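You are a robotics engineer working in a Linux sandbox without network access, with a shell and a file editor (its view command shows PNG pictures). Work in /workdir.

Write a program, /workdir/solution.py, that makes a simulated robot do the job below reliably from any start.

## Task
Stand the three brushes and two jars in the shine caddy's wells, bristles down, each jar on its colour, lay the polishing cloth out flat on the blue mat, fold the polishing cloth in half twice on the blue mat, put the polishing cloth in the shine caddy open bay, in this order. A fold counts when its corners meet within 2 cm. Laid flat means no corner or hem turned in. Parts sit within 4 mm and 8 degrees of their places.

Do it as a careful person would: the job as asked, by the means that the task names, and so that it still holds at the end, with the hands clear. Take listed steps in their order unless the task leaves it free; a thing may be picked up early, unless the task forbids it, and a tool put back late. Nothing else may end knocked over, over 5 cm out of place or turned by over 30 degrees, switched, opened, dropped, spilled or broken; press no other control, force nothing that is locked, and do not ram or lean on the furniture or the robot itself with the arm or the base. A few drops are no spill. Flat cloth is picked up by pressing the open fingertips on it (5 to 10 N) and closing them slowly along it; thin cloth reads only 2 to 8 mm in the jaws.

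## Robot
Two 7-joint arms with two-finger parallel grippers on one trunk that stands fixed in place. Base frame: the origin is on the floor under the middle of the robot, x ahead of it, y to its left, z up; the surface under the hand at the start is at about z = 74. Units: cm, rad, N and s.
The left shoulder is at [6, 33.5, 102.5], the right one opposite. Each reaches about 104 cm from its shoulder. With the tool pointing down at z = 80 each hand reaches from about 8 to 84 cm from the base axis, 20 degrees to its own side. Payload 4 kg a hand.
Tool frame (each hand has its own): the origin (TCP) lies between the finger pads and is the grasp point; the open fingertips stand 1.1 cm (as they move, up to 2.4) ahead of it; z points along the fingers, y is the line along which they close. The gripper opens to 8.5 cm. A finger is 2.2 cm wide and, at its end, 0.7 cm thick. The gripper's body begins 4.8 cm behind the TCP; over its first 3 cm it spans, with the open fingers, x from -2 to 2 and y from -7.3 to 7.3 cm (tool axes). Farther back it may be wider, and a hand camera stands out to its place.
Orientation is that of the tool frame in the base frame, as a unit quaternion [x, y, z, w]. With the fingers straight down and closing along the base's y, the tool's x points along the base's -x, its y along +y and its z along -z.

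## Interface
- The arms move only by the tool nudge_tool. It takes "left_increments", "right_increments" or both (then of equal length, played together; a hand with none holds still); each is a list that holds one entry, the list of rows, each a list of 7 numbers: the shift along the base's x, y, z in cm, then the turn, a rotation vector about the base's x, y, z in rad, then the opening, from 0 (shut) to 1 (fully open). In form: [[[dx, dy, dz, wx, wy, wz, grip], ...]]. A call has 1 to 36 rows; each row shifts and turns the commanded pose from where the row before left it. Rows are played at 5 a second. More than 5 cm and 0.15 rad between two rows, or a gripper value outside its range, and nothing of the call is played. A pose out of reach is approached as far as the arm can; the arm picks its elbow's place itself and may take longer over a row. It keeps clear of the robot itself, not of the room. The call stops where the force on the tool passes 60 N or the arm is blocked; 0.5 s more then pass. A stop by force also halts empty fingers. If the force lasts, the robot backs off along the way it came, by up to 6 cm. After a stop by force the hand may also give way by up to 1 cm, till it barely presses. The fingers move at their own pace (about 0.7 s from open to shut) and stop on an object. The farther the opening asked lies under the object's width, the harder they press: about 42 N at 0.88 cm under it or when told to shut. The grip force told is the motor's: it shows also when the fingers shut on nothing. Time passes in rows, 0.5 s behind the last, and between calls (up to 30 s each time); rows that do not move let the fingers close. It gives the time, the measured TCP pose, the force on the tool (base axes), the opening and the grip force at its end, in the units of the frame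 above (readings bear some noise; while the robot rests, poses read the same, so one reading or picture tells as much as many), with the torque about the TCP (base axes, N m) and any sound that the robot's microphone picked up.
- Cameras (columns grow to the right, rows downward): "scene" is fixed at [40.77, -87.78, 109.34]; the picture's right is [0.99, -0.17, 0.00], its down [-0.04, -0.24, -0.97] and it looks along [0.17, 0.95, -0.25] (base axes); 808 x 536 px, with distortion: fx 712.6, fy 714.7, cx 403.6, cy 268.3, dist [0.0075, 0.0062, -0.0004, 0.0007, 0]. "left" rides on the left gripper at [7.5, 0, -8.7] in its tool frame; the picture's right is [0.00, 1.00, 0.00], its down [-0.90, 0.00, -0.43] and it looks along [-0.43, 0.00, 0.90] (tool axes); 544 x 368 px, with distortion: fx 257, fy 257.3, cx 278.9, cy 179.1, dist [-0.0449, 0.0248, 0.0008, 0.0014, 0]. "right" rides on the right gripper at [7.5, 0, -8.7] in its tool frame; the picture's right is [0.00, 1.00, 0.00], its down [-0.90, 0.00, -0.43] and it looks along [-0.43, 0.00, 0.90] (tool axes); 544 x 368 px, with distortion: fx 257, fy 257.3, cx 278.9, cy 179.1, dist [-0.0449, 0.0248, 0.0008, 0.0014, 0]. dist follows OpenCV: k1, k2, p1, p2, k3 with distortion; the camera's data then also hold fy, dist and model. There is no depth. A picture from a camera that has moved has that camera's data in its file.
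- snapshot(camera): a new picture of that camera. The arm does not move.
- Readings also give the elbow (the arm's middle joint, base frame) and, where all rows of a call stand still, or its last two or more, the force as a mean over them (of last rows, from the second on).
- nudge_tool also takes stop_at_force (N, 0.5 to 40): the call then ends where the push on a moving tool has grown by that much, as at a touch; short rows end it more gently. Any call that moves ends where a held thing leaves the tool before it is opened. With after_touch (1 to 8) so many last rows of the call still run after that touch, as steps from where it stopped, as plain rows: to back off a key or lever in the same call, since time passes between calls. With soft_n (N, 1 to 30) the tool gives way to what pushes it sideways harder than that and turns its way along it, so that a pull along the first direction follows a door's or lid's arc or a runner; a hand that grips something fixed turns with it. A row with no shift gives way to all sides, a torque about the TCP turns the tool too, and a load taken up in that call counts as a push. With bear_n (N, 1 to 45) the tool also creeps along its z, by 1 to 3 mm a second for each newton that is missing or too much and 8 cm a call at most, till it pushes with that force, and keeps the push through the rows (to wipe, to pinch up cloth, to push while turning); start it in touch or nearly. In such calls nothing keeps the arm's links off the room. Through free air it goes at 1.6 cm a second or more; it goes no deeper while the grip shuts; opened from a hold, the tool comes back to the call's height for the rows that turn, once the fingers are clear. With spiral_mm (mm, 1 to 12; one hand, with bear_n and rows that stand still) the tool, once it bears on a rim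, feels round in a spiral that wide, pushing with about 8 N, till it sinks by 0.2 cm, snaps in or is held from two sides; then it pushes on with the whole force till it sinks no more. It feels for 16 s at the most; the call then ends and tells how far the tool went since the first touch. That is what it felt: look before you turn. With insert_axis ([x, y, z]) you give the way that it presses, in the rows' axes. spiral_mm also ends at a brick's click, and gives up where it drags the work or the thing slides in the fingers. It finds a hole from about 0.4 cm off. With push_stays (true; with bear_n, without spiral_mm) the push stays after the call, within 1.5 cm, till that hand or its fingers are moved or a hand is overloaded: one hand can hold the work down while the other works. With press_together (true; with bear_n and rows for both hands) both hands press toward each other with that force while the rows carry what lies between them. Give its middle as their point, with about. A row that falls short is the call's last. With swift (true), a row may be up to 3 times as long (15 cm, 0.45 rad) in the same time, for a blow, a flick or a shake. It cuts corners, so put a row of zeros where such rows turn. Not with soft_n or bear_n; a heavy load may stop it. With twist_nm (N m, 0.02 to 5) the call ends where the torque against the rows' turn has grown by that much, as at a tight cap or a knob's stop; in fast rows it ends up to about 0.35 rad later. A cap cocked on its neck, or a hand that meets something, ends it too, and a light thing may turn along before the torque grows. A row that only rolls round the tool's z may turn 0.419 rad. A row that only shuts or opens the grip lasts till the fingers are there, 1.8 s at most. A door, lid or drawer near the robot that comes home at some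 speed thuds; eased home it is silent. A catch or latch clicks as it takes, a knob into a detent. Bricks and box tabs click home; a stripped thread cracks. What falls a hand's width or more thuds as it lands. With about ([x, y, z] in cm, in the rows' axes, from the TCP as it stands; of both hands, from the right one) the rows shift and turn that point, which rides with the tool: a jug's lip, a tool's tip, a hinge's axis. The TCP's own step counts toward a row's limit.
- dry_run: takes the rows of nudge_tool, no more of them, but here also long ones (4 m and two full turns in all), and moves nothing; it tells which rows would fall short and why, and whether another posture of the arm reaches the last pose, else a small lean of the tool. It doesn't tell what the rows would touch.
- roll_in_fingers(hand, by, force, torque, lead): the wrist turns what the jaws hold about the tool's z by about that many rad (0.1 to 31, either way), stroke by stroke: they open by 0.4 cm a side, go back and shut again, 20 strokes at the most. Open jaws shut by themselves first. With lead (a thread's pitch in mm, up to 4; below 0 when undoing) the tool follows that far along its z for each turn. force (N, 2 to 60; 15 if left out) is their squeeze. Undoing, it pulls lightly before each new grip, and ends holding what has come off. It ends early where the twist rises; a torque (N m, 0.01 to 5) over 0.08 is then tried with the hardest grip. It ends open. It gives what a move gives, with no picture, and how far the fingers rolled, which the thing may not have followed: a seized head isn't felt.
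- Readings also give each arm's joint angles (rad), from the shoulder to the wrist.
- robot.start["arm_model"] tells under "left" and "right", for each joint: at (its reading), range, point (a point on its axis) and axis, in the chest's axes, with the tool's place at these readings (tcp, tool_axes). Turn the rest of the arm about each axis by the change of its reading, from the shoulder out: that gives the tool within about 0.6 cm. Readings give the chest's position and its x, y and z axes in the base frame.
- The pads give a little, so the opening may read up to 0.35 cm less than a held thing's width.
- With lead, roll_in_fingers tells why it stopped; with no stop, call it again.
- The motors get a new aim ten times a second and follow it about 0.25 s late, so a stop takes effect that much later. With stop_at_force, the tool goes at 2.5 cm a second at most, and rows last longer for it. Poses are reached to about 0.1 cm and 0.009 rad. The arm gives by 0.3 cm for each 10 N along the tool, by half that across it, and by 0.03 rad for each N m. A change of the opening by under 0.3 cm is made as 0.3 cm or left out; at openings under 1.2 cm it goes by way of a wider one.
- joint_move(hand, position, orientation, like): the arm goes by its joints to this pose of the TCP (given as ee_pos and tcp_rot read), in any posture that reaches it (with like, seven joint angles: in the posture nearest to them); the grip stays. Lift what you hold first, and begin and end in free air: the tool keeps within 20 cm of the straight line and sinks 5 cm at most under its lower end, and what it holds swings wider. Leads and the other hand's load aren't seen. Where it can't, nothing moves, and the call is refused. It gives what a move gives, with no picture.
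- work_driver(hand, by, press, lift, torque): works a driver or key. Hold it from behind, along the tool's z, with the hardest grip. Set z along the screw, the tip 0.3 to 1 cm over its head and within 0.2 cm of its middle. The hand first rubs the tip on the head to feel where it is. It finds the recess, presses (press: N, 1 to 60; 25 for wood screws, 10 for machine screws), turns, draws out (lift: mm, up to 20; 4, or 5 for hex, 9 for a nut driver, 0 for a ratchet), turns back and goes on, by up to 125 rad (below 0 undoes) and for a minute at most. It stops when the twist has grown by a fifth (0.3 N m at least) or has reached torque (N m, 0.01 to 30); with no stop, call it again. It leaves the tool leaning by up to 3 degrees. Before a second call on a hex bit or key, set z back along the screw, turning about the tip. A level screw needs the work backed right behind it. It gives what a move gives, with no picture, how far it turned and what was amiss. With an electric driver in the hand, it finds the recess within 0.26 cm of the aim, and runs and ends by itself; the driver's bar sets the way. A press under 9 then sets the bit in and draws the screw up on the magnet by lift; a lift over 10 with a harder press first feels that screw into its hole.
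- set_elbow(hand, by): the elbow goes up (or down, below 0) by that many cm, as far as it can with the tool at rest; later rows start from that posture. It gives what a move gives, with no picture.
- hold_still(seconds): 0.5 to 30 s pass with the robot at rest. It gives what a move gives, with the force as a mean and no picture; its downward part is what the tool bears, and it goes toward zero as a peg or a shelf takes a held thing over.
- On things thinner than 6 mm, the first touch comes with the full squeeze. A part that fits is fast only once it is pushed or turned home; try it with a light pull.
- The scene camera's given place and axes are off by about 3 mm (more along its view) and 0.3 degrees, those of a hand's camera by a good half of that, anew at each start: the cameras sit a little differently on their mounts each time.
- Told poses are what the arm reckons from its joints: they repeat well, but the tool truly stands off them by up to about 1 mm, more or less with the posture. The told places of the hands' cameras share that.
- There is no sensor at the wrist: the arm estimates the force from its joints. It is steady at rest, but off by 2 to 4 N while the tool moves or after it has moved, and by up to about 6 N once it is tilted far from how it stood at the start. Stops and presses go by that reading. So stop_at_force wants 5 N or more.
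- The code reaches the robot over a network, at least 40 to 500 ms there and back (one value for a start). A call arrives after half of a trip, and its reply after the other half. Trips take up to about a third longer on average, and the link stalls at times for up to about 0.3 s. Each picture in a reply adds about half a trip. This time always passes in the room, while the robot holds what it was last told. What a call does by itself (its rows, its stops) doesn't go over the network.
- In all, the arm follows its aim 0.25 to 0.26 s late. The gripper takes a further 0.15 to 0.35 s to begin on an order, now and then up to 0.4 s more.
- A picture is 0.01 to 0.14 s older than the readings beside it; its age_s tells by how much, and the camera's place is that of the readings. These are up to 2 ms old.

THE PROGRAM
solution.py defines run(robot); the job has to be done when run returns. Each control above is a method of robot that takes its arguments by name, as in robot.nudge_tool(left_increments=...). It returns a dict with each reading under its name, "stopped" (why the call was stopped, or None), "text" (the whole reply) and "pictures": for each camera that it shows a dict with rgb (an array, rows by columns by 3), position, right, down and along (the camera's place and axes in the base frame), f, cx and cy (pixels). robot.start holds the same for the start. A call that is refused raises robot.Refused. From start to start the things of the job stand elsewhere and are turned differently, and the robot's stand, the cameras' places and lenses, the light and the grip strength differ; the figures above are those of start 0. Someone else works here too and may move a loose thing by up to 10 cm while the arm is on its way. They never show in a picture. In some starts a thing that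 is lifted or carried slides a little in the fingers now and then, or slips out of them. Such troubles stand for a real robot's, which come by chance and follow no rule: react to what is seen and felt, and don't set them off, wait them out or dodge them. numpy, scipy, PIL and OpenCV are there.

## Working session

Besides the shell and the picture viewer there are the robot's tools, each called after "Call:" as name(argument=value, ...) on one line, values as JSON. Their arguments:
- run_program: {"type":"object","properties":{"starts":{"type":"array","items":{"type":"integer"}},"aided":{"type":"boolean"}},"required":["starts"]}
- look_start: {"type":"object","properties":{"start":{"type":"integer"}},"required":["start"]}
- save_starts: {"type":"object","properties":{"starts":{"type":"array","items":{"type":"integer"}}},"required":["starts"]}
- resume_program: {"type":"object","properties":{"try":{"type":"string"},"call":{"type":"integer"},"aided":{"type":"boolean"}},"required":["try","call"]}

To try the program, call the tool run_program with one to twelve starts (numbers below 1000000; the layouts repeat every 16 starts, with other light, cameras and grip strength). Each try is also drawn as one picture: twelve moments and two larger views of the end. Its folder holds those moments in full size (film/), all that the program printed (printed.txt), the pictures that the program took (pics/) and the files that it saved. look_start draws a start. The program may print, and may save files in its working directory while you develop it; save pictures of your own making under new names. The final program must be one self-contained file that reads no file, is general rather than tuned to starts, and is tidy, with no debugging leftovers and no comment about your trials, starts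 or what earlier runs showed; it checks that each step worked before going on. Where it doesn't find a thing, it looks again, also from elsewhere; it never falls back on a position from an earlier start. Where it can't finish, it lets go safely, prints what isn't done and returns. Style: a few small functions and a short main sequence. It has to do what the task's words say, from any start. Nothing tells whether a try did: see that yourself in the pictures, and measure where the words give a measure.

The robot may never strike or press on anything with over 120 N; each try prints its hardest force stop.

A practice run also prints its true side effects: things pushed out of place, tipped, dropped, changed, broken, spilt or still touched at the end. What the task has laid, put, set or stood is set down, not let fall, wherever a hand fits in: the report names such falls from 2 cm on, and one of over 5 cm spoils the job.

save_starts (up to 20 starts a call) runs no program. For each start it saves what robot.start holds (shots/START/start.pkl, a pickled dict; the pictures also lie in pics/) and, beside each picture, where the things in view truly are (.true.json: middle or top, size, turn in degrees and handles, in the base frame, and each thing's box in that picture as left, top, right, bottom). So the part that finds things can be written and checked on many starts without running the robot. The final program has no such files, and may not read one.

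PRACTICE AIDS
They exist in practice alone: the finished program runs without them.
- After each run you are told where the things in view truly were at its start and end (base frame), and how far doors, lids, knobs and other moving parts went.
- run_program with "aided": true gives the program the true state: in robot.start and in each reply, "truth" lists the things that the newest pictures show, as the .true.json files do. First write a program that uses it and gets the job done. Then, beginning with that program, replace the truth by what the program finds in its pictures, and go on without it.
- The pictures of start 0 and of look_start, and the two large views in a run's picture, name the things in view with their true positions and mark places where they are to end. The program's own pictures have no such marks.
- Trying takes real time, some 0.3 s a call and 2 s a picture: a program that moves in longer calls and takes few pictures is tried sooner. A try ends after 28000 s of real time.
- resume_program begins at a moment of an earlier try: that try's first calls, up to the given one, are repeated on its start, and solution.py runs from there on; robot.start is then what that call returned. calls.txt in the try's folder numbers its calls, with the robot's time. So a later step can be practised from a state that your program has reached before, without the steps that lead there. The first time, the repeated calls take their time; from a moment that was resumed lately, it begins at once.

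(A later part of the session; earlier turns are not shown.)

View /workdir/v/a.png

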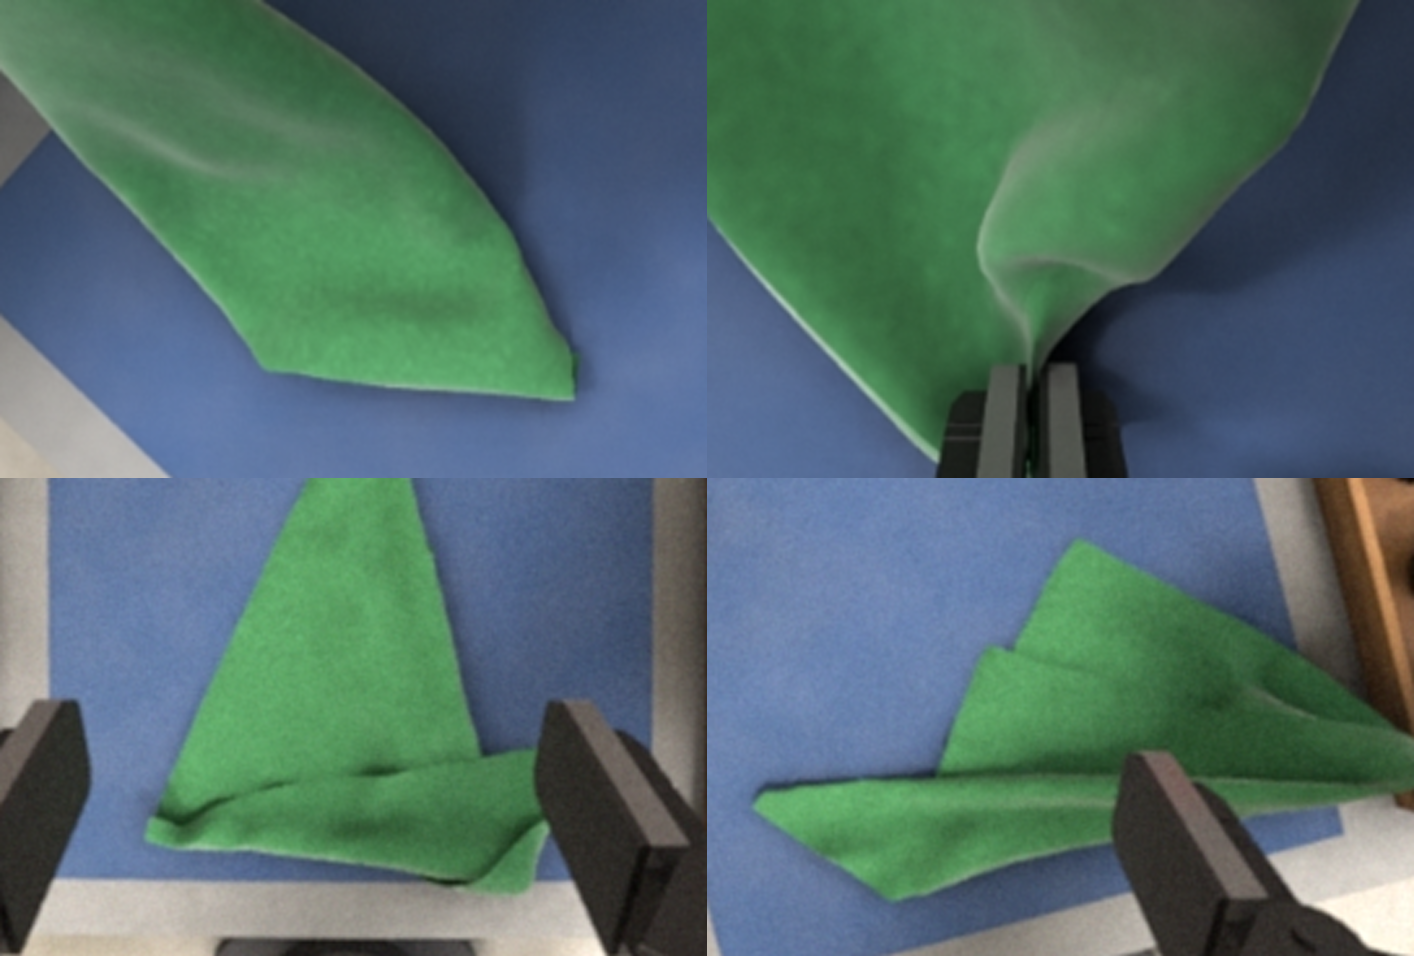

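```bash
cd /workdir; mkdir -p src; cat > src/motion.py <<'E'
import cv2
import numpy as np
from scipy.optimize import least_squares
from scipy.spatial.transform import Rotation

HANDS = ("left", "right")
OTHER = {"left": "right", "right": "left"}
SIDE = {"left": 1, "right": -1}
TABLE = 74.0
MAT = TABLE + 0.1
OPEN = 8.5
WRIST_TO_TCP = 30.95
WRIST_REACH = 71.5
CAMERA_ON_TOP = Rotation.from_quat([1, 0, 0, 0])
UP = np.array([0.0, 0.0, 1.0])


class Failed(Exception):
    """A step did not work out."""


# ---------------------------------------------------------------- geometry

def unit(v):
    return np.asarray(v, float) / (np.linalg.norm(v) + 1e-9)


def heading(degrees):
    return np.array([np.cos(np.radians(degrees)), np.sin(np.radians(degrees))])


def bearing(v):
    return np.degrees(np.arctan2(v[1], v[0]))


def wrap(degrees, period=360):
    return (degrees + period / 2) % period - period / 2


def at(xy, z):
    return np.array([xy[0], xy[1], z], float)


def aim(yaw=0, lean=0, roll=0):
    """Tool pointing down, camera on the far side, leaning forward along the yaw (degrees)."""
    return Rotation.from_euler("ZXY", [yaw, roll, -lean], degrees=True) * CAMERA_ON_TOP


def angles(turn):
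    yaw, roll, pitch = (turn * CAMERA_ON_TOP.inv()).as_euler("ZXY", degrees=True)
    return np.array([yaw, -pitch, roll])


def shoulder(hand):
    return np.array([6.0, 33.5 * SIDE[hand], 102.5])


def reaches(hand, point, turn):
    wrist = point - WRIST_TO_TCP * turn.apply(UP)
    return np.linalg.norm(wrist - shoulder(hand)) < WRIST_REACH


def least_lean(hand, points, yaw, least=0):
    """The smallest lean with which the hand reaches all the points, or None."""
    for lean in range(least, 56):
        if all(reaches(hand, p, aim(yaw, lean)) for p in points):
            return lean
    return None


def tip_ahead(gap):
    """How far the fingertips stand ahead of the TCP at this opening."""
    return 2.4 - 1.3 * (gap / OPEN) ** 2


# ---------------------------------------------------------------- arms

class Arms:
    """Moves both hands along straight legs and keeps track of their commanded poses."""

    def __init__(self, robot):
        self.robot = robot
        self.reading = robot.start
        self.place, self.turn, self.gap = {}, {}, {}
        for hand in HANDS:
            self.sync(hand)
            self.gap[hand] = OPEN

    def sync(self, hand):
        self.place[hand] = self.tcp(hand)
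        self.turn[hand] = Rotation.from_quat(self.reading[hand + "_tcp_rot"])

    def tcp(self, hand):
        return np.array(self.reading[hand + "_ee_pos"], float)

    def width(self, hand):
        return self.reading[hand + "_finger_gap"]

    def force(self, hand):
        return np.array(self.reading[hand + "_ft_force"], float)

    def look(self, camera):
        return self.robot.snapshot(camera=camera)["pictures"][camera]

    def play(self, rows, **options):
        """Plays rows for one or both hands; True if all of them were played in full."""
        for first in range(0, len(next(iter(rows.values()))), 36):
            part = {hand: np.array(own[first:first + 36], float) for hand, own in rows.items()}
            self.reading = self.robot.nudge_tool(
                **{hand + "_increments": [own.tolist()] for hand, own in part.items()}, **options)
            cut = bool(self.reading["stopped"]) or "out of reach" in self.reading["text"]
            for hand, own in part.items():
                self.place[hand] = self.place[hand] + own[:, :3].sum(0)
                for row in own:
                    self.turn[hand] = Rotation.from_rotvec(row[3:6]) * self.turn[hand]
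                self.gap[hand] = own[-1, 6] * OPEN
                if cut or np.linalg.norm(self.place[hand] - self.tcp(hand)) > 0.8:
                    self.sync(hand)
            if cut:
                return False
        return True

    def move(self, *legs, step=4.0, rest=0, **options):
        """Each leg maps hands to (place, turn, gap), where None or a missing item means no change."""
        hands = [hand for hand in HANDS if any(hand in leg for leg in legs)]
        now = {hand: (self.place[hand], self.turn[hand], self.gap[hand]) for hand in hands}
        rows = {hand: [] for hand in hands}
        for leg in legs:
            goal = {hand: [old if new is None else new for old, new in
                           zip(now[hand], [*leg.get(hand, ()), None, None, None])] for hand in hands}
            count = max(self.rows_needed(now[hand], goal[hand], step) for hand in hands)
            for hand in hands:
                shift = (np.asarray(goal[hand][0]) - now[hand][0]) / count
                way = np.linspace(angles(now[hand][1]), angles(goal[hand][1]), count + 1)
                for before, after in zip(way, way[1:]):
                    swing = (aim(*after) * aim(*before).inv()).as_rotvec()
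                    rows[hand].append([*shift, *swing, goal[hand][2] / OPEN])
            now = goal
        for hand in hands:
            rows[hand] += [[0] * 6 + [now[hand][2] / OPEN]] * rest
        return self.play(rows, **options)

    @staticmethod
    def rows_needed(start, goal, step):
        yaw, lean, roll = np.abs(angles(goal[1]) - angles(start[1]))
        swing = np.hypot(yaw, lean) + roll
        return max(1, int(np.ceil(max(np.linalg.norm(np.subtract(goal[0], start[0])) / step, swing / 8.2))))

    def turn_cameras_up(self):
        """Half a turn of each wrist, the way its joint allows, so that leaning lifts the camera."""
        self.play({hand: [[0, 0, 0, 0, 0, SIDE[hand] * np.pi / 8, 1]] * 8 for hand in HANDS})

E
cat > src/vision.py <<'E'

# ---------------------------------------------------------------- pictures

def project(picture, points):
    """Pixel coordinates of points given in the base frame."""
    ray = np.asarray(points, float) - picture["position"]
    depth = np.maximum(ray @ picture["along"], 1e-3)
    x = np.clip(ray @ picture["right"] / depth, -2, 2)
    y = np.clip(ray @ picture["down"] / depth, -2, 2)
    k1, k2, p1, p2, k3 = picture["dist"]
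    r2 = x * x + y * y
    gain = 1 + r2 * (k1 + r2 * (k2 + r2 * k3))
    u = x * gain + 2 * p1 * x * y + p2 * (r2 + 2 * x * x)
    v = y * gain + 2 * p2 * x * y + p1 * (r2 + 2 * y * y)
    return np.stack([picture["f"] * u + picture["cx"], picture["fy"] * v + picture["cy"]], -1)


def sample(picture, points):
    """Colours that the picture shows at a 2-D array of points; black outside it."""
    pixels = project(picture, points).astype(np.float32)
    return cv2.remap(picture["rgb"], pixels[..., 0], pixels[..., 1], cv2.INTER_LINEAR)


class Plan:
    """A picture redrawn as a map of the level plane at height z."""

    def __init__(self, picture, z, low, high, cell=0.1):
        self.low, self.cell = np.array(low, float), cell
        x, y = np.meshgrid(np.arange(low[0], high[0], cell), np.arange(low[1], high[1], cell))
        self.xy = np.dstack([x, y])
        self.rgb = sample(picture, np.dstack([x, y, np.full_like(x, z)]))

    def outlines(self, mask, least_area):
        """Outlines of the mask's patches in cm, the largest first."""
        mask = cv2.morphologyEx(mask.astype(np.uint8), cv2.MORPH_OPEN, np.ones((3, 3), np.uint8))
        found = cv2.findContours(mask, cv2.RETR_EXTERNAL, cv2.CHAIN_APPROX_NONE)[0]
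        found = [c[:, 0] * self.cell + self.low for c in found]
        return sorted((c for c in found if area(c) > least_area), key=area, reverse=True)


def area(outline):
    return cv2.contourArea(outline.astype(np.float32))


def channels(rgb):
    return cv2.split(cv2.GaussianBlur(rgb, (0, 0), 1.0).astype(np.float32) + 4)


def green(rgb):
    r, g, b = channels(rgb)
    return (g > 1.17 * r) & (g > 1.04 * b) & (g > 25)


def blue(rgb):
    r, g, b = channels(rgb)
    return (b > 1.45 * r) & (b > 1.2 * g) & (b > 40)

E
cat > src/cloth.py <<'E'

# ---------------------------------------------------------------- the mat and the cloth on it

CLOTH_LONG, CLOTH_SHORT = 32.0, 25.0


def park(hand, mat):
    return [50, mat[1] + 34 * SIDE[hand], 102], aim(0, 20), OPEN


def survey(arms, hand, spot, height=36):
    """A picture from above the spot with the fingers out of the way."""
    yaw = np.clip(bearing(spot - shoulder(hand)[:2]), -20, 20)
    arms.move({hand: (at(spot - 0.4 * height * heading(yaw), MAT + height), aim(yaw, 28), OPEN)})
    return arms.look(hand)


def find_mat(arms):
    for spot in ([70, 8], [66, 16], [66, -2]):
        plan = Plan(survey(arms, "left", np.array(spot, float)), MAT, (42, -35), (100, 50), 0.2)
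        for outline in plan.outlines(blue(plan.rgb), 300):
            centre, size, _ = cv2.minAreaRect(outline.astype(np.float32))
            print("mat", centre, size, _)
            if min(size) > 33 and max(size) < 40:
                return np.array(centre)
    raise Failed("the blue mat was not found")


def cloth_outline(picture, mat):
    plan = Plan(picture, MAT + 0.2, mat - [24, 26], mat + [26, 20.5])
    found = plan.outlines(green(plan.rgb), 8)
    return found[0] if found else None


def tip_along(outline, way, near=None, within=4.0):
    """The outline's farthest point along a direction, and the direction from it into the cloth."""
    part = outline if near is None else outline[np.linalg.norm(outline - near, axis=1) < within]
    if not len(part):
        return None
    tip = part[np.argmax(part @ way)]
    return tip, inward_at(outline, tip)


def inward_at(outline, tip, radius=3.0):
    ring = [heading(a) for a in range(0, 360, 4)]
    shape = outline.astype(np.float32)
    inside = [v for v in ring if cv2.pointPolygonTest(shape, tuple(map(float, tip + radius * v)), False) > 0]
    return unit(np.sum(inside, 0)) if inside else unit(outline.mean(0) - tip)


def pinch_pose(hand, spot, along, gap, slack=30):
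    """TCP and turn that set the fingertips on the spot, closing across the given direction."""
    options = []
    for off in range(-slack, slack + 1, 5):
        for yaw in wrap(bearing(along) + off + np.array([0, 180])):
            lean = least_lean(hand, [at(spot, MAT + 11)], yaw)
            if lean is not None and -110 < SIDE[hand] * yaw < 75:
                options.append((lean + 0.7 * abs(off) + 0.05 * abs(yaw), yaw, lean))
    if not options:
        raise Failed("the cloth lies out of reach")
    _, yaw, lean = min(options)
    return tcp_over(spot, aim(yaw, lean), gap), aim(yaw, lean)


def tcp_over(spot, turn, gap):
    """TCP at which the lowest part of the fingertips meets the mat at the spot."""
    across, along = turn.apply([1, 0, 0]), turn.apply(UP)
    place = at(spot, MAT) - tip_ahead(gap) * along + 1.1 * np.clip(across[2] / 0.4, -1, 1) * across
    place[2] = MAT - tip_ahead(gap) * along[2] + 1.1 * abs(across[2])
    return place


def pinch(arms, hand, place, turn, gap):
    """Presses the open fingertips on the cloth and closes them along it; True if they hold cloth."""
    arms.move({hand: (place + 0.9 * UP, turn, gap)})
    arms.move({hand: (place - 0.8 * UP,)}, step=0.3, stop_at_force=5)
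    print("   touch", round(arms.tcp(hand)[2] - place[2], 2))
    back = (tip_ahead(gap) - tip_ahead(0)) * turn.apply(UP) - 0.1 * UP
    arms.play({hand: [[*back, 0, 0, 0, 0]] + [[0] * 7] * 2})
    return holds_cloth(arms, hand)


def holds_cloth(arms, hand):
    return arms.width(hand) > 0.05


def take_tip(arms, hand, mat, tip, inward, inset=1.5, gap=4.0):
    """Looks at the tip from close by, then pinches it."""
    place, turn = pinch_pose(hand, tip + inset * inward, inward, gap)
    arms.move({hand: (place + 9 * UP, turn, gap)})
    outline = cloth_outline(arms.look(hand), mat)
    found = None if outline is None else tip_along(outline, -inward, tip)
    print("   tip", tip.round(1), inward.round(2), "refined", found, angles(turn).round())
    if found is None:
        return False
    tip, inward = found
    return pinch(arms, hand, tcp_over(tip + inset * inward, turn, gap), turn, gap)


def let_go(arms, hands, way=UP):
    arms.move({hand: (None, None, 3.5) for hand in hands}, rest=2)
    arms.move({hand: (arms.place[hand] + 7 * np.array(way),) for hand in hands})


def trail(arms, hand, mat):
    """Hangs the cloth from the hand and draws it over the mat, so that its lowest corner trails."""
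    side = SIDE[hand]
    start, end = mat + [-15, -11 * side], mat + [11, 12 * side]
    turn = aim(-40 * side, 45)
    arms.move({hand: (at((arms.place[hand][:2] + mat) / 2, MAT + 30), turn)},
              {hand: (at(start, MAT + 45),)}, rest=3)
    mark(arms, "hang")
    arms.move({hand: (at(end, MAT + 15), aim(-10 * side, 40))}, step=2.5)
    return unit(end - start)


def take_trailing_tip(arms, hand, mat, way):
    spot = mat - 8 * way
    arms.move({hand: (at(spot - 6 * way, MAT + 20), aim(bearing(way), 25), OPEN)})
    outline = cloth_outline(arms.look(hand), mat)
    if outline is None:
        return False
    return take_tip(arms, hand, mat, *tip_along(outline, -way))


def stretch(arms, centre, slack_span, full_span, lean=40):
    """Brings both hands side by side and draws them apart until the cloth is taut; their distance."""
    def apart(span):
        return {hand: (centre + [0, SIDE[hand] * span / 2, 0], aim(-25 * SIDE[hand], lean)) for hand in HANDS}
    arms.move(apart(slack_span), step=3)
    arms.move(apart(full_span), step=0.4, stop_at_force=5)
    return np.linalg.norm(arms.tcp("left") - arms.tcp("right"))


def carry(centre, span, lean):
    return {hand: (centre + [0, SIDE[hand] * span / 2, 0], aim(-25 * SIDE[hand], lean)) for hand in HANDS}


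def spread(arms, mat):
    outline = cloth_outline(survey(arms, "left", mat), mat)
    tip, inward = tip_along(outline, unit([-1, 0.5]))
    if not take_tip(arms, "left", mat, tip, inward, 2.0, 5.0):
        raise Failed("P1")
    holder = "left"
    for turn in range(4):
        taker = OTHER[holder]
        way = trail(arms, holder, mat)
        if not take_trailing_tip(arms, taker, mat, way):
            raise Failed("P2")
        mark(arms, "took tip " + taker)
        if turn:
            span = stretch(arms, at(mat - [10, 0], MAT + 27), 33, 44)
            mark(arms, f"diagonal {span:.1f}")
            if span > 36:
                break
        let_go(arms, [holder])
        arms.move({holder: park(holder, mat)})
        holder = taker
    span -= 0.6
    arms.move(carry(at(mat - [15, 0], MAT + 24), span, 35), rest=2)
    arms.move(carry(at(mat + [11, 0], MAT + 12), span, 40), step=2.5)
    mark(arms, "laid diagonal")
    arms.look("left"), arms.look("right")
    ends = {hand: arms.place[hand][:2] for hand in HANDS}
    free = "left"
    arms.move({free: (at(mat + [11, 11 * SIDE[free]], MAT + 5),)})
    let_go(arms, [free])
    outline = cloth_outline(survey(arms, free, mat + [-6, 2 * SIDE[free]], 26), mat)
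    tips = [tip_along(outline, unit([-1, -0.45 * SIDE[free]])), tip_along(outline, unit([-1, 0.45 * SIDE[free]]))]
    mark(arms, f"tips {tips}")
    if not take_tip(arms, free, mat, *tips[0]):
        raise Failed("P4")
    mark(arms, "took side")
    span = stretch(arms, at(mat, MAT + 38), 20, 35)
    mark(arms, f"edge {span:.1f}")
    span -= 0.6
    arms.move(carry(at(mat + [15, 0], MAT + 36), span, 45), rest=3)
    arms.move(carry(at(mat - [15, 0], MAT + 3.5), span, 25), step=2)
    mark(arms, "laid")
    let_go(arms, HANDS, [-0.5, 0, 1])
    arms.move({"right": park("right", mat)})
    outline = cloth_outline(survey(arms, "left", mat), mat)
    print("area", area(outline), cv2.minAreaRect(outline.astype(np.float32)))
    mark(arms, "end")

E
cat > dev/dbg.py <<'E'

# ---- debugging
import time, pickle
_log = open('log.txt', 'w')
def print(*a):
    _log.write(' '.join(map(str, a)) + '\n'); _log.flush()
np.set_printoptions(precision=2, suppress=True, legacy='1.25')
class Spy:
    def __init__(s, robot):
        s.r = robot; s.n = 0; s.Refused = robot.Refused; s.start = robot.start; s.truth = robot.start.get('truth', []); s.t0 = time.time()
        if 'left_ee_pos' not in s.start: s.start = robot.hold_still(seconds=0.5)
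    def __getattr__(s, name):
        def call(**kw):
            L = getattr(s.r, name)(**kw); s.n += 1
            s.truth = L.get('truth', [])
            if name == 'snapshot':
                print(f"[{s.n}] snap {kw['camera']}")
            elif 'time_s' in L:
                hs = [h for h in ('left', 'right') if h + '_increments' in kw]
                print(f"[{s.n}] t={L['time_s']}/{time.time()-s.t0:.0f}{' STOP' if L['stopped'] else ''}", *[f"{h[0]} p={L[h+'_ee_pos']} a={angles(Rotation.from_quat(L[h+'_tcp_rot'])).round().astype(int).tolist()} f={L[h+'_ft_force']} gap={L[h+'_finger_gap']} gf={L[h+'_finger_force']}" for h in hs])
                extra = [l[:200] for l in L['text'].split('\n') if not l.startswith(('time_s', 'left_', 'right_', 'chest', 'left joints', 'right joints')) and 'as much as was asked' not in l]
                if extra: print('   !!', extra)
            return L
        return call
def truth(arms, name):
    return [t for t in arms.robot.truth if t['name'] == name]
def mark(arms, text, snap=True):
    if snap and 'truth' in arms.robot.r.start: arms.look('scene')
    t = truth(arms, 'polishing cloth')
    if not t: return print('##', text)
    c = np.array(t[0]['own_corners'])
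    tips = {h: arms.tcp(h) + 1.6 * arms.turn[h].apply(UP) for h in HANDS if arms.gap[h] == 0}
    near = {h[0]: (int(np.argmin(np.linalg.norm(c - p, axis=1))), round(float(np.min(np.linalg.norm(c - p, axis=1))), 1)) for h, p in tips.items()}
    print('##', text, near, c.tolist(), 'open', t[0]['lies_open'], 'top', t[0]['top_z'], 'edges', np.linalg.norm(c - np.roll(c, -1, 0), axis=1).round(1))
def resume(robot):
    arms = Arms(Spy(robot))
    for h in HANDS: arms.gap[h] = 0 if arms.width(h) < 1 else min(OPEN, arms.width(h))
    return arms
E
cat > dev/e1.py <<'E'
def run(robot):
    arms = Arms(Spy(robot))
    arms.turn_cameras_up()
    arms.move({"right": ([50, -32, 102], aim(0, 20))})
    mat = find_mat(arms)
    try:
        spread(arms, mat)
    except Failed as e:
        print('## FAILED', e)
E
cat > mk.sh <<'E'
#!/bin/bash
cd /workdir; cat src/motion.py src/vision.py $(ls src/parts.py 2>/dev/null) src/cloth.py dev/dbg.py ${1:-dev/e1.py} > solution.py; python3 -c "import solution" ; rm -f log.txt; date
E
chmod +x mk.sh; ./mk.sh
```

```text
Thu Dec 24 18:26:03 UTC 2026
```

Call:
run_program(starts=[2,3,4,5,12,14], aided=true)

```text
start 2: the program ran to its end; ended at 28 s after 16 calls; force stops 0; side effects: polishing cloth is still touched; picture: runs/008_start2/film.png
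truly, at the start (base frame, cm): black cream jar middle [65.2, -23.6, 76.9], turned 0.0 degrees; brown cream jar middle [57.4, -23.6, 76.9], turned 0.0 degrees; dauber brush middle [71.8, -23.3, 78.7], turned -90.0 degrees; dauber brush middle [71.8, -31.3, 78.7], turned -90.0 degrees; shine brush middle [61.2, -31.3, 76.8], turned 0.0 degrees; polishing cloth middle [73.6, -4.6, 76.1], its own corners [[69.5, 3.0, 74.6], [65.0, -3.8, 74.2], [78.8, -6.6, 74.2], [82.2, 3.2, 74.3]], 26% lying open; blue mat top [70.8, 3.0, 74.1], turned -90.0 degrees; shine caddy open bay top [64.3, -27.3, 74.8], turned 0.0 degrees; thumb nut middle [55.8, -41.2, 74.7], turned -90.0 degrees; spacer middle [55.8, -46.8, 75.7], turned -90.0 degrees; thumb nut middle [62.0, -41.2, 74.7], turned -90.0 degrees; spacer middle [62.0, -46.8, 75.7], turned -90.0 degrees; navy cream jar middle [57.3, 26.3, 76.1], turned -90.0 degrees; thumb nut middle [68.2, -41.2, 74.7], turned -90.0 degrees; shine caddy middle [71.0, -27.3, 75.4], turned 0.0 degrees; suede brush middle [68.3, 26.3, 76.0], turned -2.0 degrees
truly, at the end (base frame, cm): black cream jar middle [65.2, -23.6, 76.9], turned 0.0 degrees; brown cream jar middle [57.4, -23.6, 76.9], turned 0.0 degrees; dauber brush middle [71.8, -23.3, 78.7], turned -90.0 degrees; dauber brush middle [71.8, -31.3, 78.7], turned -90.0 degrees; shine brush middle [61.2, -31.3, 76.8], turned 0.0 degrees; polishing cloth middle [85.3, 13.1, 85.2], its own corners [[82.5, 18.7, 84.6], [81.8, 14.3, 86.4], [85.1, 15.5, 74.2], [89.6, 16.6, 75.8]], 10% lying open; blue mat top [70.8, 3.0, 74.1], turned -90.0 degrees; shine caddy open bay top [64.3, -27.3, 74.8], turned 0.0 degrees; shiny stud middle [95.4, 4.8, 90.8], turned -90.0 degrees; lace box middle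 [81.0, 26.3, 75.3], turned 2.0 degrees; shiny stud middle [100.4, 16.3, 90.8], turned -90.0 degrees; football boot middle [98.3, 6.0, 82.0], turned -90.0 degrees; suede brush middle [68.3, 26.3, 76.0], turned -2.0 degrees; shiny stud middle [100.9, -1.2, 90.8], turned -90.0 degrees; navy cream jar middle [57.3, 26.3, 76.1], turned -90.0 degrees; brown carton right top flap middle [76.3, 40.5, 74.5], turned to -0.0 degrees (shut 90.0, open 0.0)
truly, parts that move: brown carton right top flap turns from 90 (shut) to 0 (open) degrees: -0 at the start, -0 to -0 on the way, -0 at the end

start 3: the program ran to its end; ended at 123 s after 69 calls; force stops 0; side effects: polishing cloth is still touched; picture: runs/008_start3/film.png
truly, at the start (base frame, cm): black cream jar middle [65.2, -13.6, 76.9], turned 0.0 degrees; brown cream jar middle [57.4, -13.6, 76.9], turned 0.0 degrees; dauber brush middle [71.8, -13.3, 78.7], turned -90.0 degrees; dauber brush middle [71.8, -21.3, 78.7], turned -90.0 degrees; shine brush middle [61.2, -21.3, 76.8], turned 0.0 degrees; polishing cloth middle [71.5, 10.3, 76.3], its own corners [[63.7, 17.2, 74.2], [62.8, 7.3, 74.3], [78.8, 11.3, 74.2], [73.8, 19.6, 74.5]], 27% lying open; blue mat top [70.8, 13.0, 74.1], turned -90.0 degrees; shine caddy open bay top [64.3, -17.3, 74.8], turned 0.0 degrees; navy cream jar middle [57.3, 36.3, 76.1], turned -90.0 degrees; thumb nut middle [55.8, -31.2, 74.7], turned -90.0 degrees; spacer middle [55.8, -36.8, 75.7], turned -90.0 degrees; suede brush middle [68.3, 36.3, 76.0], turned -2.0 degrees; thumb nut middle [62.0, -31.2, 74.7], turned -90.0 degrees; spacer middle [62.0, -36.8, 75.7], turned -90.0 degrees; thumb nut middle [68.2, -31.2, 74.7], turned -90.0 degrees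; spacer middle [68.2, -36.8, 75.7], turned -90.0 degrees
truly, at the end (base frame, cm): black cream jar middle [65.2, -13.6, 76.9], turned 0.0 degrees; brown cream jar middle [57.4, -13.6, 76.9], turned 0.0 degrees; dauber brush middle [71.8, -13.3, 78.7], turned -90.0 degrees; dauber brush middle [71.8, -21.3, 78.7], turned -90.0 degrees; shine brush middle [61.2, -21.3, 76.8], turned 0.0 degrees; polishing cloth middle [75.6, 9.7, 77.9], its own corners [[76.0, 14.1, 74.2], [81.6, 0.7, 86.1], [81.9, 4.9, 74.2], [63.8, 20.0, 74.2]], 46% lying open; blue mat top [70.8, 13.0, 74.1], turned -90.0 degrees; suede brush middle [68.3, 36.3, 76.0], turned -2.0 degrees; navy cream jar middle [57.3, 36.3, 76.1], turned -90.0 degrees; shiny stud middle [95.4, 14.8, 90.8], turned -90.0 degrees; shiny stud middle [95.3, -7.0, 76.7], turned -90.0 degrees; shiny stud middle [100.9, 8.8, 90.8], turned -90.0 degrees; shiny stud middle [99.8, -7.0, 76.7], turned -90.0 degrees; lace box middle [81.0, 36.3, 75.3], turned 2.0 degrees; football boot middle [98.3, 16.0, 82.0], turned -90.0 degrees; stud rack middle [99.8, -7.0, 75.0], turned 0.0 degrees
truly, parts that move: brown carton right top flap turns from 90 (shut) to 0 (open) degrees: -0 at the start, -0 to -0 on the way, -0 at the end; brown carton back bottom flap turns from 90 (shut) to 0 (open) degrees: 0 at the start, 0 to 0 on the way, 0 at the end; brown carton right bottom flap turns from 90 (shut) to 0 (open) degrees: -0 at the start, -0 to -0 on the way, -0 at the end; brown carton back wall turns from 90 (shut) to 0 (open) degrees: 178 at the start, 178 to 178 on the way, 178 at the end; brown carton right wall turns from 90 (shut) to 0 (open) degrees: 2 at the start, 2 to 2 on the way, 2 at the end; brown carton front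 bottom flap turns from 90 (shut) to 0 (open) degrees: 0 at the start, 0 to 0 on the way, 0 at the end; brown carton back top flap turns from 90 (shut) to 0 (open) degrees: 0 at the start, 0 to 0 on the way, 0 at the end; brown carton left bottom flap turns from 90 (shut) to 0 (open) degrees: 0 at the start, 0 to 0 on the way, 0 at the end

start 4: the program ran to its end; ended at 88 s after 50 calls; force stops 0; side effects: polishing cloth is still touched; picture: runs/008_start4/film.png
truly, at the start (base frame, cm): black cream jar middle [65.2, -13.6, 76.9], turned 0.0 degrees; brown cream jar middle [57.4, -13.6, 76.9], turned 0.0 degrees; dauber brush middle [71.8, -13.3, 78.7], turned -90.0 degrees; dauber brush middle [71.8, -21.3, 78.7], turned -90.0 degrees; shine brush middle [61.2, -21.3, 76.8], turned 0.0 degrees; polishing cloth middle [77.2, 4.6, 76.1], its own corners [[70.2, 12.6, 77.3], [68.8, 5.5, 74.2], [83.0, 1.4, 74.2], [86.7, 10.8, 76.1]], 25% lying open; blue mat top [70.8, 13.0, 74.1], turned -90.0 degrees; shine caddy open bay top [64.3, -17.3, 74.8], turned 0.0 degrees; thumb nut middle [55.8, -31.2, 74.7], turned -90.0 degrees; spacer middle [55.8, -36.8, 75.7], turned -90.0 degrees; thumb nut middle [62.0, -31.2, 74.7], turned -90.0 degrees; spacer middle [62.0, -36.8, 75.7], turned -90.0 degrees; thumb nut middle [68.2, -31.2, 74.7], turned -90.0 degrees; spacer middle [68.2, -36.8, 75.7], turned -90.0 degrees; sole brush middle [56.3, -46.5, 76.0], turned -88.0 degrees; sole brush middle [62.5, -46.5, 76.0], turned -91.0 degrees
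truly, at the end (base frame, cm): black cream jar middle [65.2, -13.6, 76.9], turned 0.0 degrees; brown cream jar middle [57.4, -13.6, 76.9], turned 0.0 degrees; dauber brush middle [71.8, -13.3, 78.7], turned -90.0 degrees; dauber brush middle [71.8, -21.3, 78.7], turned -90.0 degrees; shine brush middle [61.2, -21.3, 76.8], turned 0.0 degrees; polishing cloth middle [85.0, 7.2, 77.2], its own corners [[77.4, 24.8, 74.7], [84.3, 2.2, 74.2], [82.5, -7.7, 80.4], [79.2, 16.6, 74.4]], 29% lying open; blue mat top [70.8, 13.0, 74.1], turned -90.0 degrees; shine caddy open bay top [64.3, -17.3, 74.8], turned 0.0 degrees; shiny stud middle [95.3, -7.0, 76.7], turned -90.0 degrees; shine caddy middle [71.0, -17.3, 75.4], turned 0.0 degrees; shiny stud middle [99.8, -7.0, 76.7], turned -90.0 degrees; stud rack middle [99.8, -7.0, 75.0], turned 0.0 degrees; shiny stud middle [100.9, 8.8, 90.8], turned -90.0 degrees; shiny stud middle [104.3, -7.0, 76.7], turned -90.0 degrees; shiny stud middle [95.4, 14.8, 90.8], turned -90.0 degrees; scrap tray middle [99.8, -19.0, 75.2], turned 0.0 degrees
truly, parts that move: brown carton right top flap turns from 90 (shut) to 0 (open) degrees: -0 at the start, -0 to -0 on the way, -0 at the end; brown carton back bottom flap turns from 90 (shut) to 0 (open) degrees: 0 at the start, 0 to 0 on the way, 0 at the end; brown carton back wall turns from 90 (shut) to 0 (open) degrees: 178 at the start, 178 to 178 on the way, 178 at the end; brown carton back top flap turns from 90 (shut) to 0 (open) degrees: 0 at the start, 0 to 0 on the way, 0 at the end; brown carton right wall turns from 90 (shut) to 0 (open) degrees: 2 at the start, 2 to 2 on the way, 2 at the end

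start 5: the program ran to its end; ended at 26 s after 16 calls; force stops 0; side effects: polishing cloth is still touched; picture: runs/008_start5/film.png
truly, at the start (base frame, cm): black cream jar middle [65.2, -23.6, 76.9], turned 0.0 degrees; brown cream jar middle [57.4, -23.6, 76.9], turned 0.0 degrees; dauber brush middle [71.8, -23.3, 78.7], turned -90.0 degrees; dauber brush middle [71.8, -31.3, 78.7], turned -90.0 degrees; shine brush middle [61.2, -31.3, 76.8], turned 0.0 degrees; polishing cloth middle [78.4, 0.7, 76.0], its own corners [[69.9, 6.0, 74.2], [72.1, -4.4, 74.2], [86.4, 5.6, 74.2], [83.3, 9.1, 75.0]], 27% lying open; blue mat top [70.8, 3.0, 74.1], turned -90.0 degrees; shine caddy open bay top [64.3, -27.3, 74.8], turned 0.0 degrees; thumb nut middle [55.8, -41.2, 74.7], turned -90.0 degrees; spacer middle [55.8, -46.8, 75.7], turned -90.0 degrees; navy cream jar middle [57.3, 26.3, 76.1], turned -90.0 degrees; thumb nut middle [62.0, -41.2, 74.7], turned -90.0 degrees; spacer middle [62.0, -46.8, 75.7], turned -90.0 degrees; suede brush middle [68.3, 26.3, 76.0], turned -2.0 degrees; thumb nut middle [68.2, -41.2, 74.7], turned -90.0 degrees; sole brush middle [56.3, -56.5, 76.0], turned -88.0 degrees
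truly, at the end (base frame, cm): black cream jar middle [65.2, -23.6, 76.9], turned 0.0 degrees; brown cream jar middle [57.4, -23.6, 76.9], turned 0.0 degrees; dauber brush middle [71.8, -23.3, 78.7], turned -90.0 degrees; dauber brush middle [71.8, -31.3, 78.7], turned -90.0 degrees; shine brush middle [61.2, -31.3, 76.8], turned 0.0 degrees; polishing cloth middle [80.2, 9.0, 78.3], its own corners [[81.9, 15.0, 86.5], [70.2, 3.9, 75.0], [71.3, 1.2, 74.2], [79.3, 15.9, 74.2]], 22% lying open; blue mat top [70.8, 3.0, 74.1], turned -90.0 degrees; shine caddy open bay top [64.3, -27.3, 74.8], turned 0.0 degrees; shiny stud middle [95.4, 4.8, 90.8], turned -90.0 degrees; lace box middle [81.0, 26.3, 75.3], turned 2.0 degrees; shiny stud middle [100.4, 16.3, 90.8], turned -90.0 degrees; football boot middle [98.3, 6.0, 82.0], turned -90.0 degrees; suede brush middle [68.3, 26.3, 76.0], turned -2.0 degrees; shiny stud middle [100.9, -1.2, 90.8], turned -90.0 degrees; brown carton right top flap middle [76.3, 40.5, 74.5], turned to -0.0 degrees (shut 90.0, open 0.0); navy cream jar middle [57.3, 26.3, 76.1], turned -90.0 degrees
truly, parts that move: brown carton right top flap turns from 90 (shut) to 0 (open) degrees: -0 at the start, -0 to -0 on the way, -0 at the end

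start 12: the program ran to its end; ended at 44 s after 21 calls; force stops 0; side effects: polishing cloth is still touched; picture: runs/008_start12/film.png
truly, at the start (base frame, cm): black cream jar middle [65.2, -18.6, 76.9], turned 0.0 degrees; brown cream jar middle [57.4, -18.6, 76.9], turned 0.0 degrees; dauber brush middle [71.8, -18.3, 78.7], turned -90.0 degrees; dauber brush middle [71.8, -26.3, 78.7], turned -90.0 degrees; shine brush middle [61.2, -26.3, 76.8], turned 0.0 degrees; polishing cloth middle [71.8, 0.0, 76.1], its own corners [[63.2, 4.9, 74.2], [62.9, -0.8, 74.2], [78.3, -0.5, 74.4], [77.1, 9.5, 74.7]], 27% lying open; blue mat top [70.8, 8.0, 74.1], turned -90.0 degrees; shine caddy open bay top [64.3, -22.3, 74.8], turned 0.0 degrees; navy cream jar middle [57.3, 31.3, 76.1], turned -90.0 degrees; suede brush middle [68.3, 31.3, 76.0], turned -2.0 degrees; thumb nut middle [55.8, -36.2, 74.7], turned -90.0 degrees; spacer middle [55.8, -41.8, 75.7], turned -90.0 degrees; lace box middle [81.0, 31.3, 75.3], turned 2.0 degrees; shiny stud middle [95.4, 9.8, 90.8], turned -90.0 degrees; thumb nut middle [62.0, -36.2, 74.7], turned -90.0 degrees; brown carton right bottom flap middle [58.3, 45.5, 74.5], turned to -0.0 degrees (shut 90.0, open 0.0)
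truly, at the end (base frame, cm): black cream jar middle [65.2, -18.6, 76.9], turned 0.0 degrees; brown cream jar middle [57.4, -18.6, 76.9], turned 0.0 degrees; dauber brush middle [71.8, -18.3, 78.7], turned -90.0 degrees; dauber brush middle [71.8, -26.3, 78.7], turned -90.0 degrees; shine brush middle [61.2, -26.3, 76.8], turned 0.0 degrees; polishing cloth middle [83.2, 17.7, 78.4], its own corners [[78.8, 21.0, 80.9], [81.4, 20.1, 75.2], [73.0, 12.9, 74.3], [81.9, 22.8, 74.2]], 19% lying open; blue mat top [70.8, 8.0, 74.1], turned -90.0 degrees; lace box middle [81.0, 31.3, 75.3], turned 2.0 degrees; suede brush middle [68.3, 31.3, 76.0], turned -2.0 degrees; football boot middle [98.3, 11.0, 82.0], turned -90.0 degrees; shiny stud middle [95.4, 9.8, 90.8], turned -90.0 degrees; shiny stud middle [100.4, 21.3, 90.8], turned -90.0 degrees; navy cream jar middle [57.3, 31.3, 76.1], turned -90.0 degrees; shiny stud middle [100.9, 3.8, 90.8], turned -90.0 degrees; brown carton right wall middle [67.3, 45.5, 74.5], turned to 2.0 degrees (shut 90.0, open 0.0); brown carton back top flap middle [76.7, 49.0, 75.2], turned to 0.0 degrees (shut 90.0, open 0.0)
truly, parts that move: brown carton right bottom flap turns from 90 (shut) to 0 (open) degrees: -0 at the start, -0 to -0 on the way, -0 at the end; brown carton back top flap turns from 90 (shut) to 0 (open) degrees: 0 at the start, 0 to 0 on the way, 0 at the end; brown carton right wall turns from 90 (shut) to 0 (open) degrees: 2 at the start, 2 to 2 on the way, 2 at the end

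start 14: the program ran to its end; ended at 128 s after 85 calls; force stops 0; side effects: none; picture: runs/008_start14/film.png
truly, at the start (base frame, cm): black cream jar middle [65.2, -23.6, 76.9], turned 0.0 degrees; brown cream jar middle [57.4, -23.6, 76.9], turned 0.0 degrees; dauber brush middle [71.8, -23.3, 78.7], turned -90.0 degrees; dauber brush middle [71.8, -31.3, 78.7], turned -90.0 degrees; shine brush middle [61.2, -31.3, 76.8], turned 0.0 degrees; polishing cloth middle [82.4, -5.2, 76.0], its own corners [[74.1, 2.2, 74.2], [73.9, -7.5, 74.2], [92.7, -7.5, 74.2], [85.6, 5.3, 75.2]], 31% lying open; blue mat top [70.8, 3.0, 74.1], turned -90.0 degrees; shine caddy open bay top [64.3, -27.3, 74.8], turned 0.0 degrees; thumb nut middle [55.8, -41.2, 74.7], turned -90.0 degrees; thumb nut middle [62.0, -41.2, 74.7], turned -90.0 degrees; spacer middle [55.8, -46.8, 75.7], turned -90.0 degrees; spacer middle [62.0, -46.8, 75.7], turned -90.0 degrees; navy cream jar middle [57.3, 26.3, 76.1], turned -90.0 degrees; thumb nut middle [68.2, -41.2, 74.7], turned -90.0 degrees; spacer middle [68.2, -46.8, 75.7], turned -90.0 degrees; shine caddy middle [71.0, -27.3, 75.4], turned 0.0 degrees
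truly, at the end (base frame, cm): black cream jar middle [65.2, -23.6, 76.9], turned 0.0 degrees; brown cream jar middle [57.4, -23.6, 76.9], turned 0.0 degrees; dauber brush middle [71.8, -23.3, 78.7], turned -90.0 degrees; dauber brush middle [71.8, -31.3, 78.7], turned -90.0 degrees; shine brush middle [61.2, -31.3, 76.8], turned 0.0 degrees; polishing cloth middle [60.6, 9.5, 75.4], its own corners [[71.6, 9.0, 74.2], [53.5, 8.3, 74.2], [54.8, -3.2, 74.6], [72.4, 10.3, 74.5]], 28% lying open; blue mat top [70.8, 3.0, 74.1], turned -90.0 degrees; shine caddy open bay top [64.3, -27.3, 74.8], turned 0.0 degrees; thumb nut middle [55.8, -41.2, 74.7], turned -90.0 degrees; spacer middle [55.8, -46.8, 75.7], turned -90.0 degrees; thumb nut middle [62.0, -41.2, 74.7], turned -90.0 degrees; spacer middle [62.0, -46.8, 75.7], turned -90.0 degrees; thumb nut middle [68.2, -41.2, 74.7], turned -90.0 degrees; spacer middle [68.2, -46.8, 75.7], turned -90.0 degrees; shine caddy middle [71.0, -27.3, 75.4], turned 0.0 degrees; sole brush middle [56.3, -56.5, 76.0], turned -88.0 degrees
truly, parts that move: brown carton right top flap turns from 90 (shut) to 0 (open) degrees: -0 at the start, -0 to -0 on the way, -0 at the end; brown carton back bottom flap turns from 90 (shut) to 0 (open) degrees: 0 at the start, 0 to 0 on the way, 0 at the end; brown carton back wall turns from 90 (shut) to 0 (open) degrees: 178 at the start, 178 to 178 on the way, 178 at the end; brown carton back top flap turns from 90 (shut) to 0 (open) degrees: 0 at the start, 0 to 0 on the way, 0 at the end; brown carton right wall turns from 90 (shut) to 0 (open) degrees: 2 at the start, 2 to 2 on the way, 2 at the end
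```

```bash
cd /workdir; for R in $(ls -d runs/008*); do echo $R; grep -e '^##' -e '!!' -e area $R/log.txt | sed -E 's/\[\[.*\]\]//' | cut -c1-200; grep ' t=' $R/log.txt | tail -1 | cut -c1-30; done
```

```text
runs/008_start12
## hang {'l': (0, 3.0)}  open 0.11 top 121.9 edges [ 8.2 13.5  8.8 13.4]
## FAILED P2
[21] t=44.2/104 r p=[73.16, 12
runs/008_start14
## hang {'l': (0, 2.9)}  open 0.12 top 120.1 edges [23.2 13.6 18.4 16. ]
## took tip right {'l': (0, 2.9), 'r': (1, 0.8)}  open 0.23 top 89.9 edges [18.1  2.5 10.1 13. ]
## hang {'r': (1, 0.9)}  open 0.1 top 120.1 edges [28.4  2.5 11.8 16.5]
## took tip left {'l': (0, 1.6), 'r': (1, 1.0)}  open 0.19 top 89.9 edges [26.1  2.6 13.  14.4]
## diagonal 31.6 {'l': (0, 1.7), 'r': (1, 1.3)}  open 0.25 top 101.9 edges [31.1  3.1 12.8 20.8]
## hang {'l': (0, 1.6)}  open 0.09 top 119.9 edges [24.5 11.8 16.2 19.2]
## took tip right {'l': (0, 1.6), 'r': (2, 1.2)}  open 0.3 top 89.8 edges [21.8  6.2 13.2 16.5]
## diagonal 41.4 {'l': (0, 1.7), 'r': (2, 1.4)}  open 0.16 top 101.8 edges [29.4 14.3 30.7 22. ]
## laid diagonal {'l': (0, 1.7), 'r': (2, 1.4)}  open 0.19 top 87.0 edges [29.1 14.  28.3 18.5]
## tips [(array([81.9, -9.3]), array([0.24, 0.97])), (array([81. , 16.4]), array([ 0.81, -0.59]))] {'r': (2, 1.3)}  open 0.31 top 85.3 edges [26.9 13.1 27.4 10.3]
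   !! ['left hand out of reach, approached as far as the arm can: row 3 (row 3: joint 4 at its end (1 is at the shoulder); short by 2.2 cm and 0.0 rad)']
   !! ['left hand out of reach, approached as far as the arm can: row 6 (row 6: joint 4 at its end (1 is at the shoulder); short by 0.4 cm and 0.0 rad)']
## took side {'l': (1, 3.6), 'r': (2, 1.5)}  open 0.3 top 86.0 edges [26.6 13.  27.1  9.5]
   !! ['stops so far: 1', 'stopped in row 15 (left hand): the arm was blocked; the commanded pose is now the measured one']
   !! ['stops so far: 1']
## edge 11.5 {'l': (1, 3.8), 'r': (2, 1.5)}  open 0.12 top 112.5 edges [24.  11.9 26.4  7.4]
   !! ['stops so far: 1']
   !! ['stops so far: 1']
## laid {'l': (1, 3.3), 'r': (2, 1.5)}  open 0.26 top 78.4 edges [17.5 11.  20.5  1.5]
   !! ['stops so far: 1']
   !! ['stops so far: 1']
   !! ['stops so far: 1']
   !! ['stops so far: 1']
area 218.50500533089067 ((62.57844161987305, 8.588526725769043), (20.54537582397461, 18.11249542236328), 16.69923210144043)
## end {}  open 0.28 top 78.7 edges [18.1 11.6 22.2  1.6]
[83] t=127.9/359 l p=[57.6, 8.
runs/008_start2
## hang {'l': (1, 1.9)}  open 0.11 top 122.5 edges [ 4.9 14.5  4.4 11.4]
## FAILED P2
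[15] t=27.7/76 r p=[60.47, -6.
runs/008_start3
## hang {'l': (0, 1.1)}  open 0.11 top 121.2 edges [24.9 10.4 21.1 13.9]
## took tip right {'l': (0, 1.1), 'r': (2, 0.9)}  open 0.3 top 91.3 edges [22.6  4.1 28.2 14.8]
## hang {'r': (2, 0.8)}  open 0.12 top 118.4 edges [17.3 21.2 28.6 14.8]
## took tip left {'l': (0, 4.6), 'r': (2, 0.9)}  open 0.28 top 88.2 edges [18.5 13.7 25.   6.6]
## diagonal 34.6 {'l': (3, 8.0), 'r': (2, 0.8)}  open 0.14 top 103.3 edges [25.9 21.  30.5  7.2]
## hang {'l': (0, 7.1)}  open 0.1 top 121.2 edges [23.   4.6 21.5  6.7]
## took tip right {'l': (0, 7.1), 'r': (1, 2.2)}  open 0.19 top 91.2 edges [20.5  8.3 14.9  7. ]
## diagonal 33.9 {'l': (0, 8.3), 'r': (1, 2.3)}  open 0.18 top 103.4 edges [26.1 19.4 24.8  6.2]
## hang {'r': (1, 2.3)}  open 0.13 top 119.1 edges [25.9 20.  15.9 13.4]
## FAILED P2
[69] t=122.5/325 l p=[63.13, 2
runs/008_start4
## hang {'l': (0, 2.1)}  open 0.11 top 121.6 edges [28.  10.4 18.5 19.9]
## took tip right {'l': (0, 2.2), 'r': (2, 5.0)}  open 0.3 top 91.5 edges [19.  13.7 22.9 15.4]
## hang {'r': (2, 5.2)}  open 0.11 top 119.4 edges [21.   8.5 23.3 11.6]
## took tip left {'l': (0, 1.6), 'r': (2, 5.6)}  open 0.28 top 89.3 edges [26.2  7.6 18.8 11.5]
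## diagonal 36.9 {'l': (0, 1.6), 'r': (2, 5.9)}  open 0.15 top 102.3 edges [27.9 13.4 25.7 20.5]
## laid diagonal {'l': (0, 1.5), 'r': (2, 5.9)}  open 0.19 top 87.5 edges [27.5 13.  25.3 17. ]
## tips [(array([82.5,  1.9]), array([0.34, 0.94])), (array([77.9, 24.8]), array([ 0.72, -0.69]))] {'r': (2, 5.3)}  open 0.29 top 86.3 edges [23.6 11.8 25.2  8.4]
## FAILED the cloth lies out of reach
[48] t=87.5/220 l p=[55.05, 18
runs/008_start5
   !! ['right hand out of reach, approached as far as the arm can: row 3 (row 3: joint 6, 7 at its end (1 is at the shoulder); short by 0.1 cm and 0.209 rad)']
   !! ['right hand out of reach, approached as far as the arm can: row 1 (row 1: joint 6, 7 at its end (1 is at the shoulder); short by 0.4 cm and 0.14 rad)']
## hang {'l': (0, 1.7)}  open 0.1 top 120.6 edges [24.  12.8 17.7 15.2]
   !! ['right hand out of reach, approached as far as the arm can: row 1 (row 1: joint 6, 7 at its end (1 is at the shoulder); short by 3.0 cm and 0.14 rad)']
## FAILED P2
[15] t=25.3/56 r p=[47.86, -34
```

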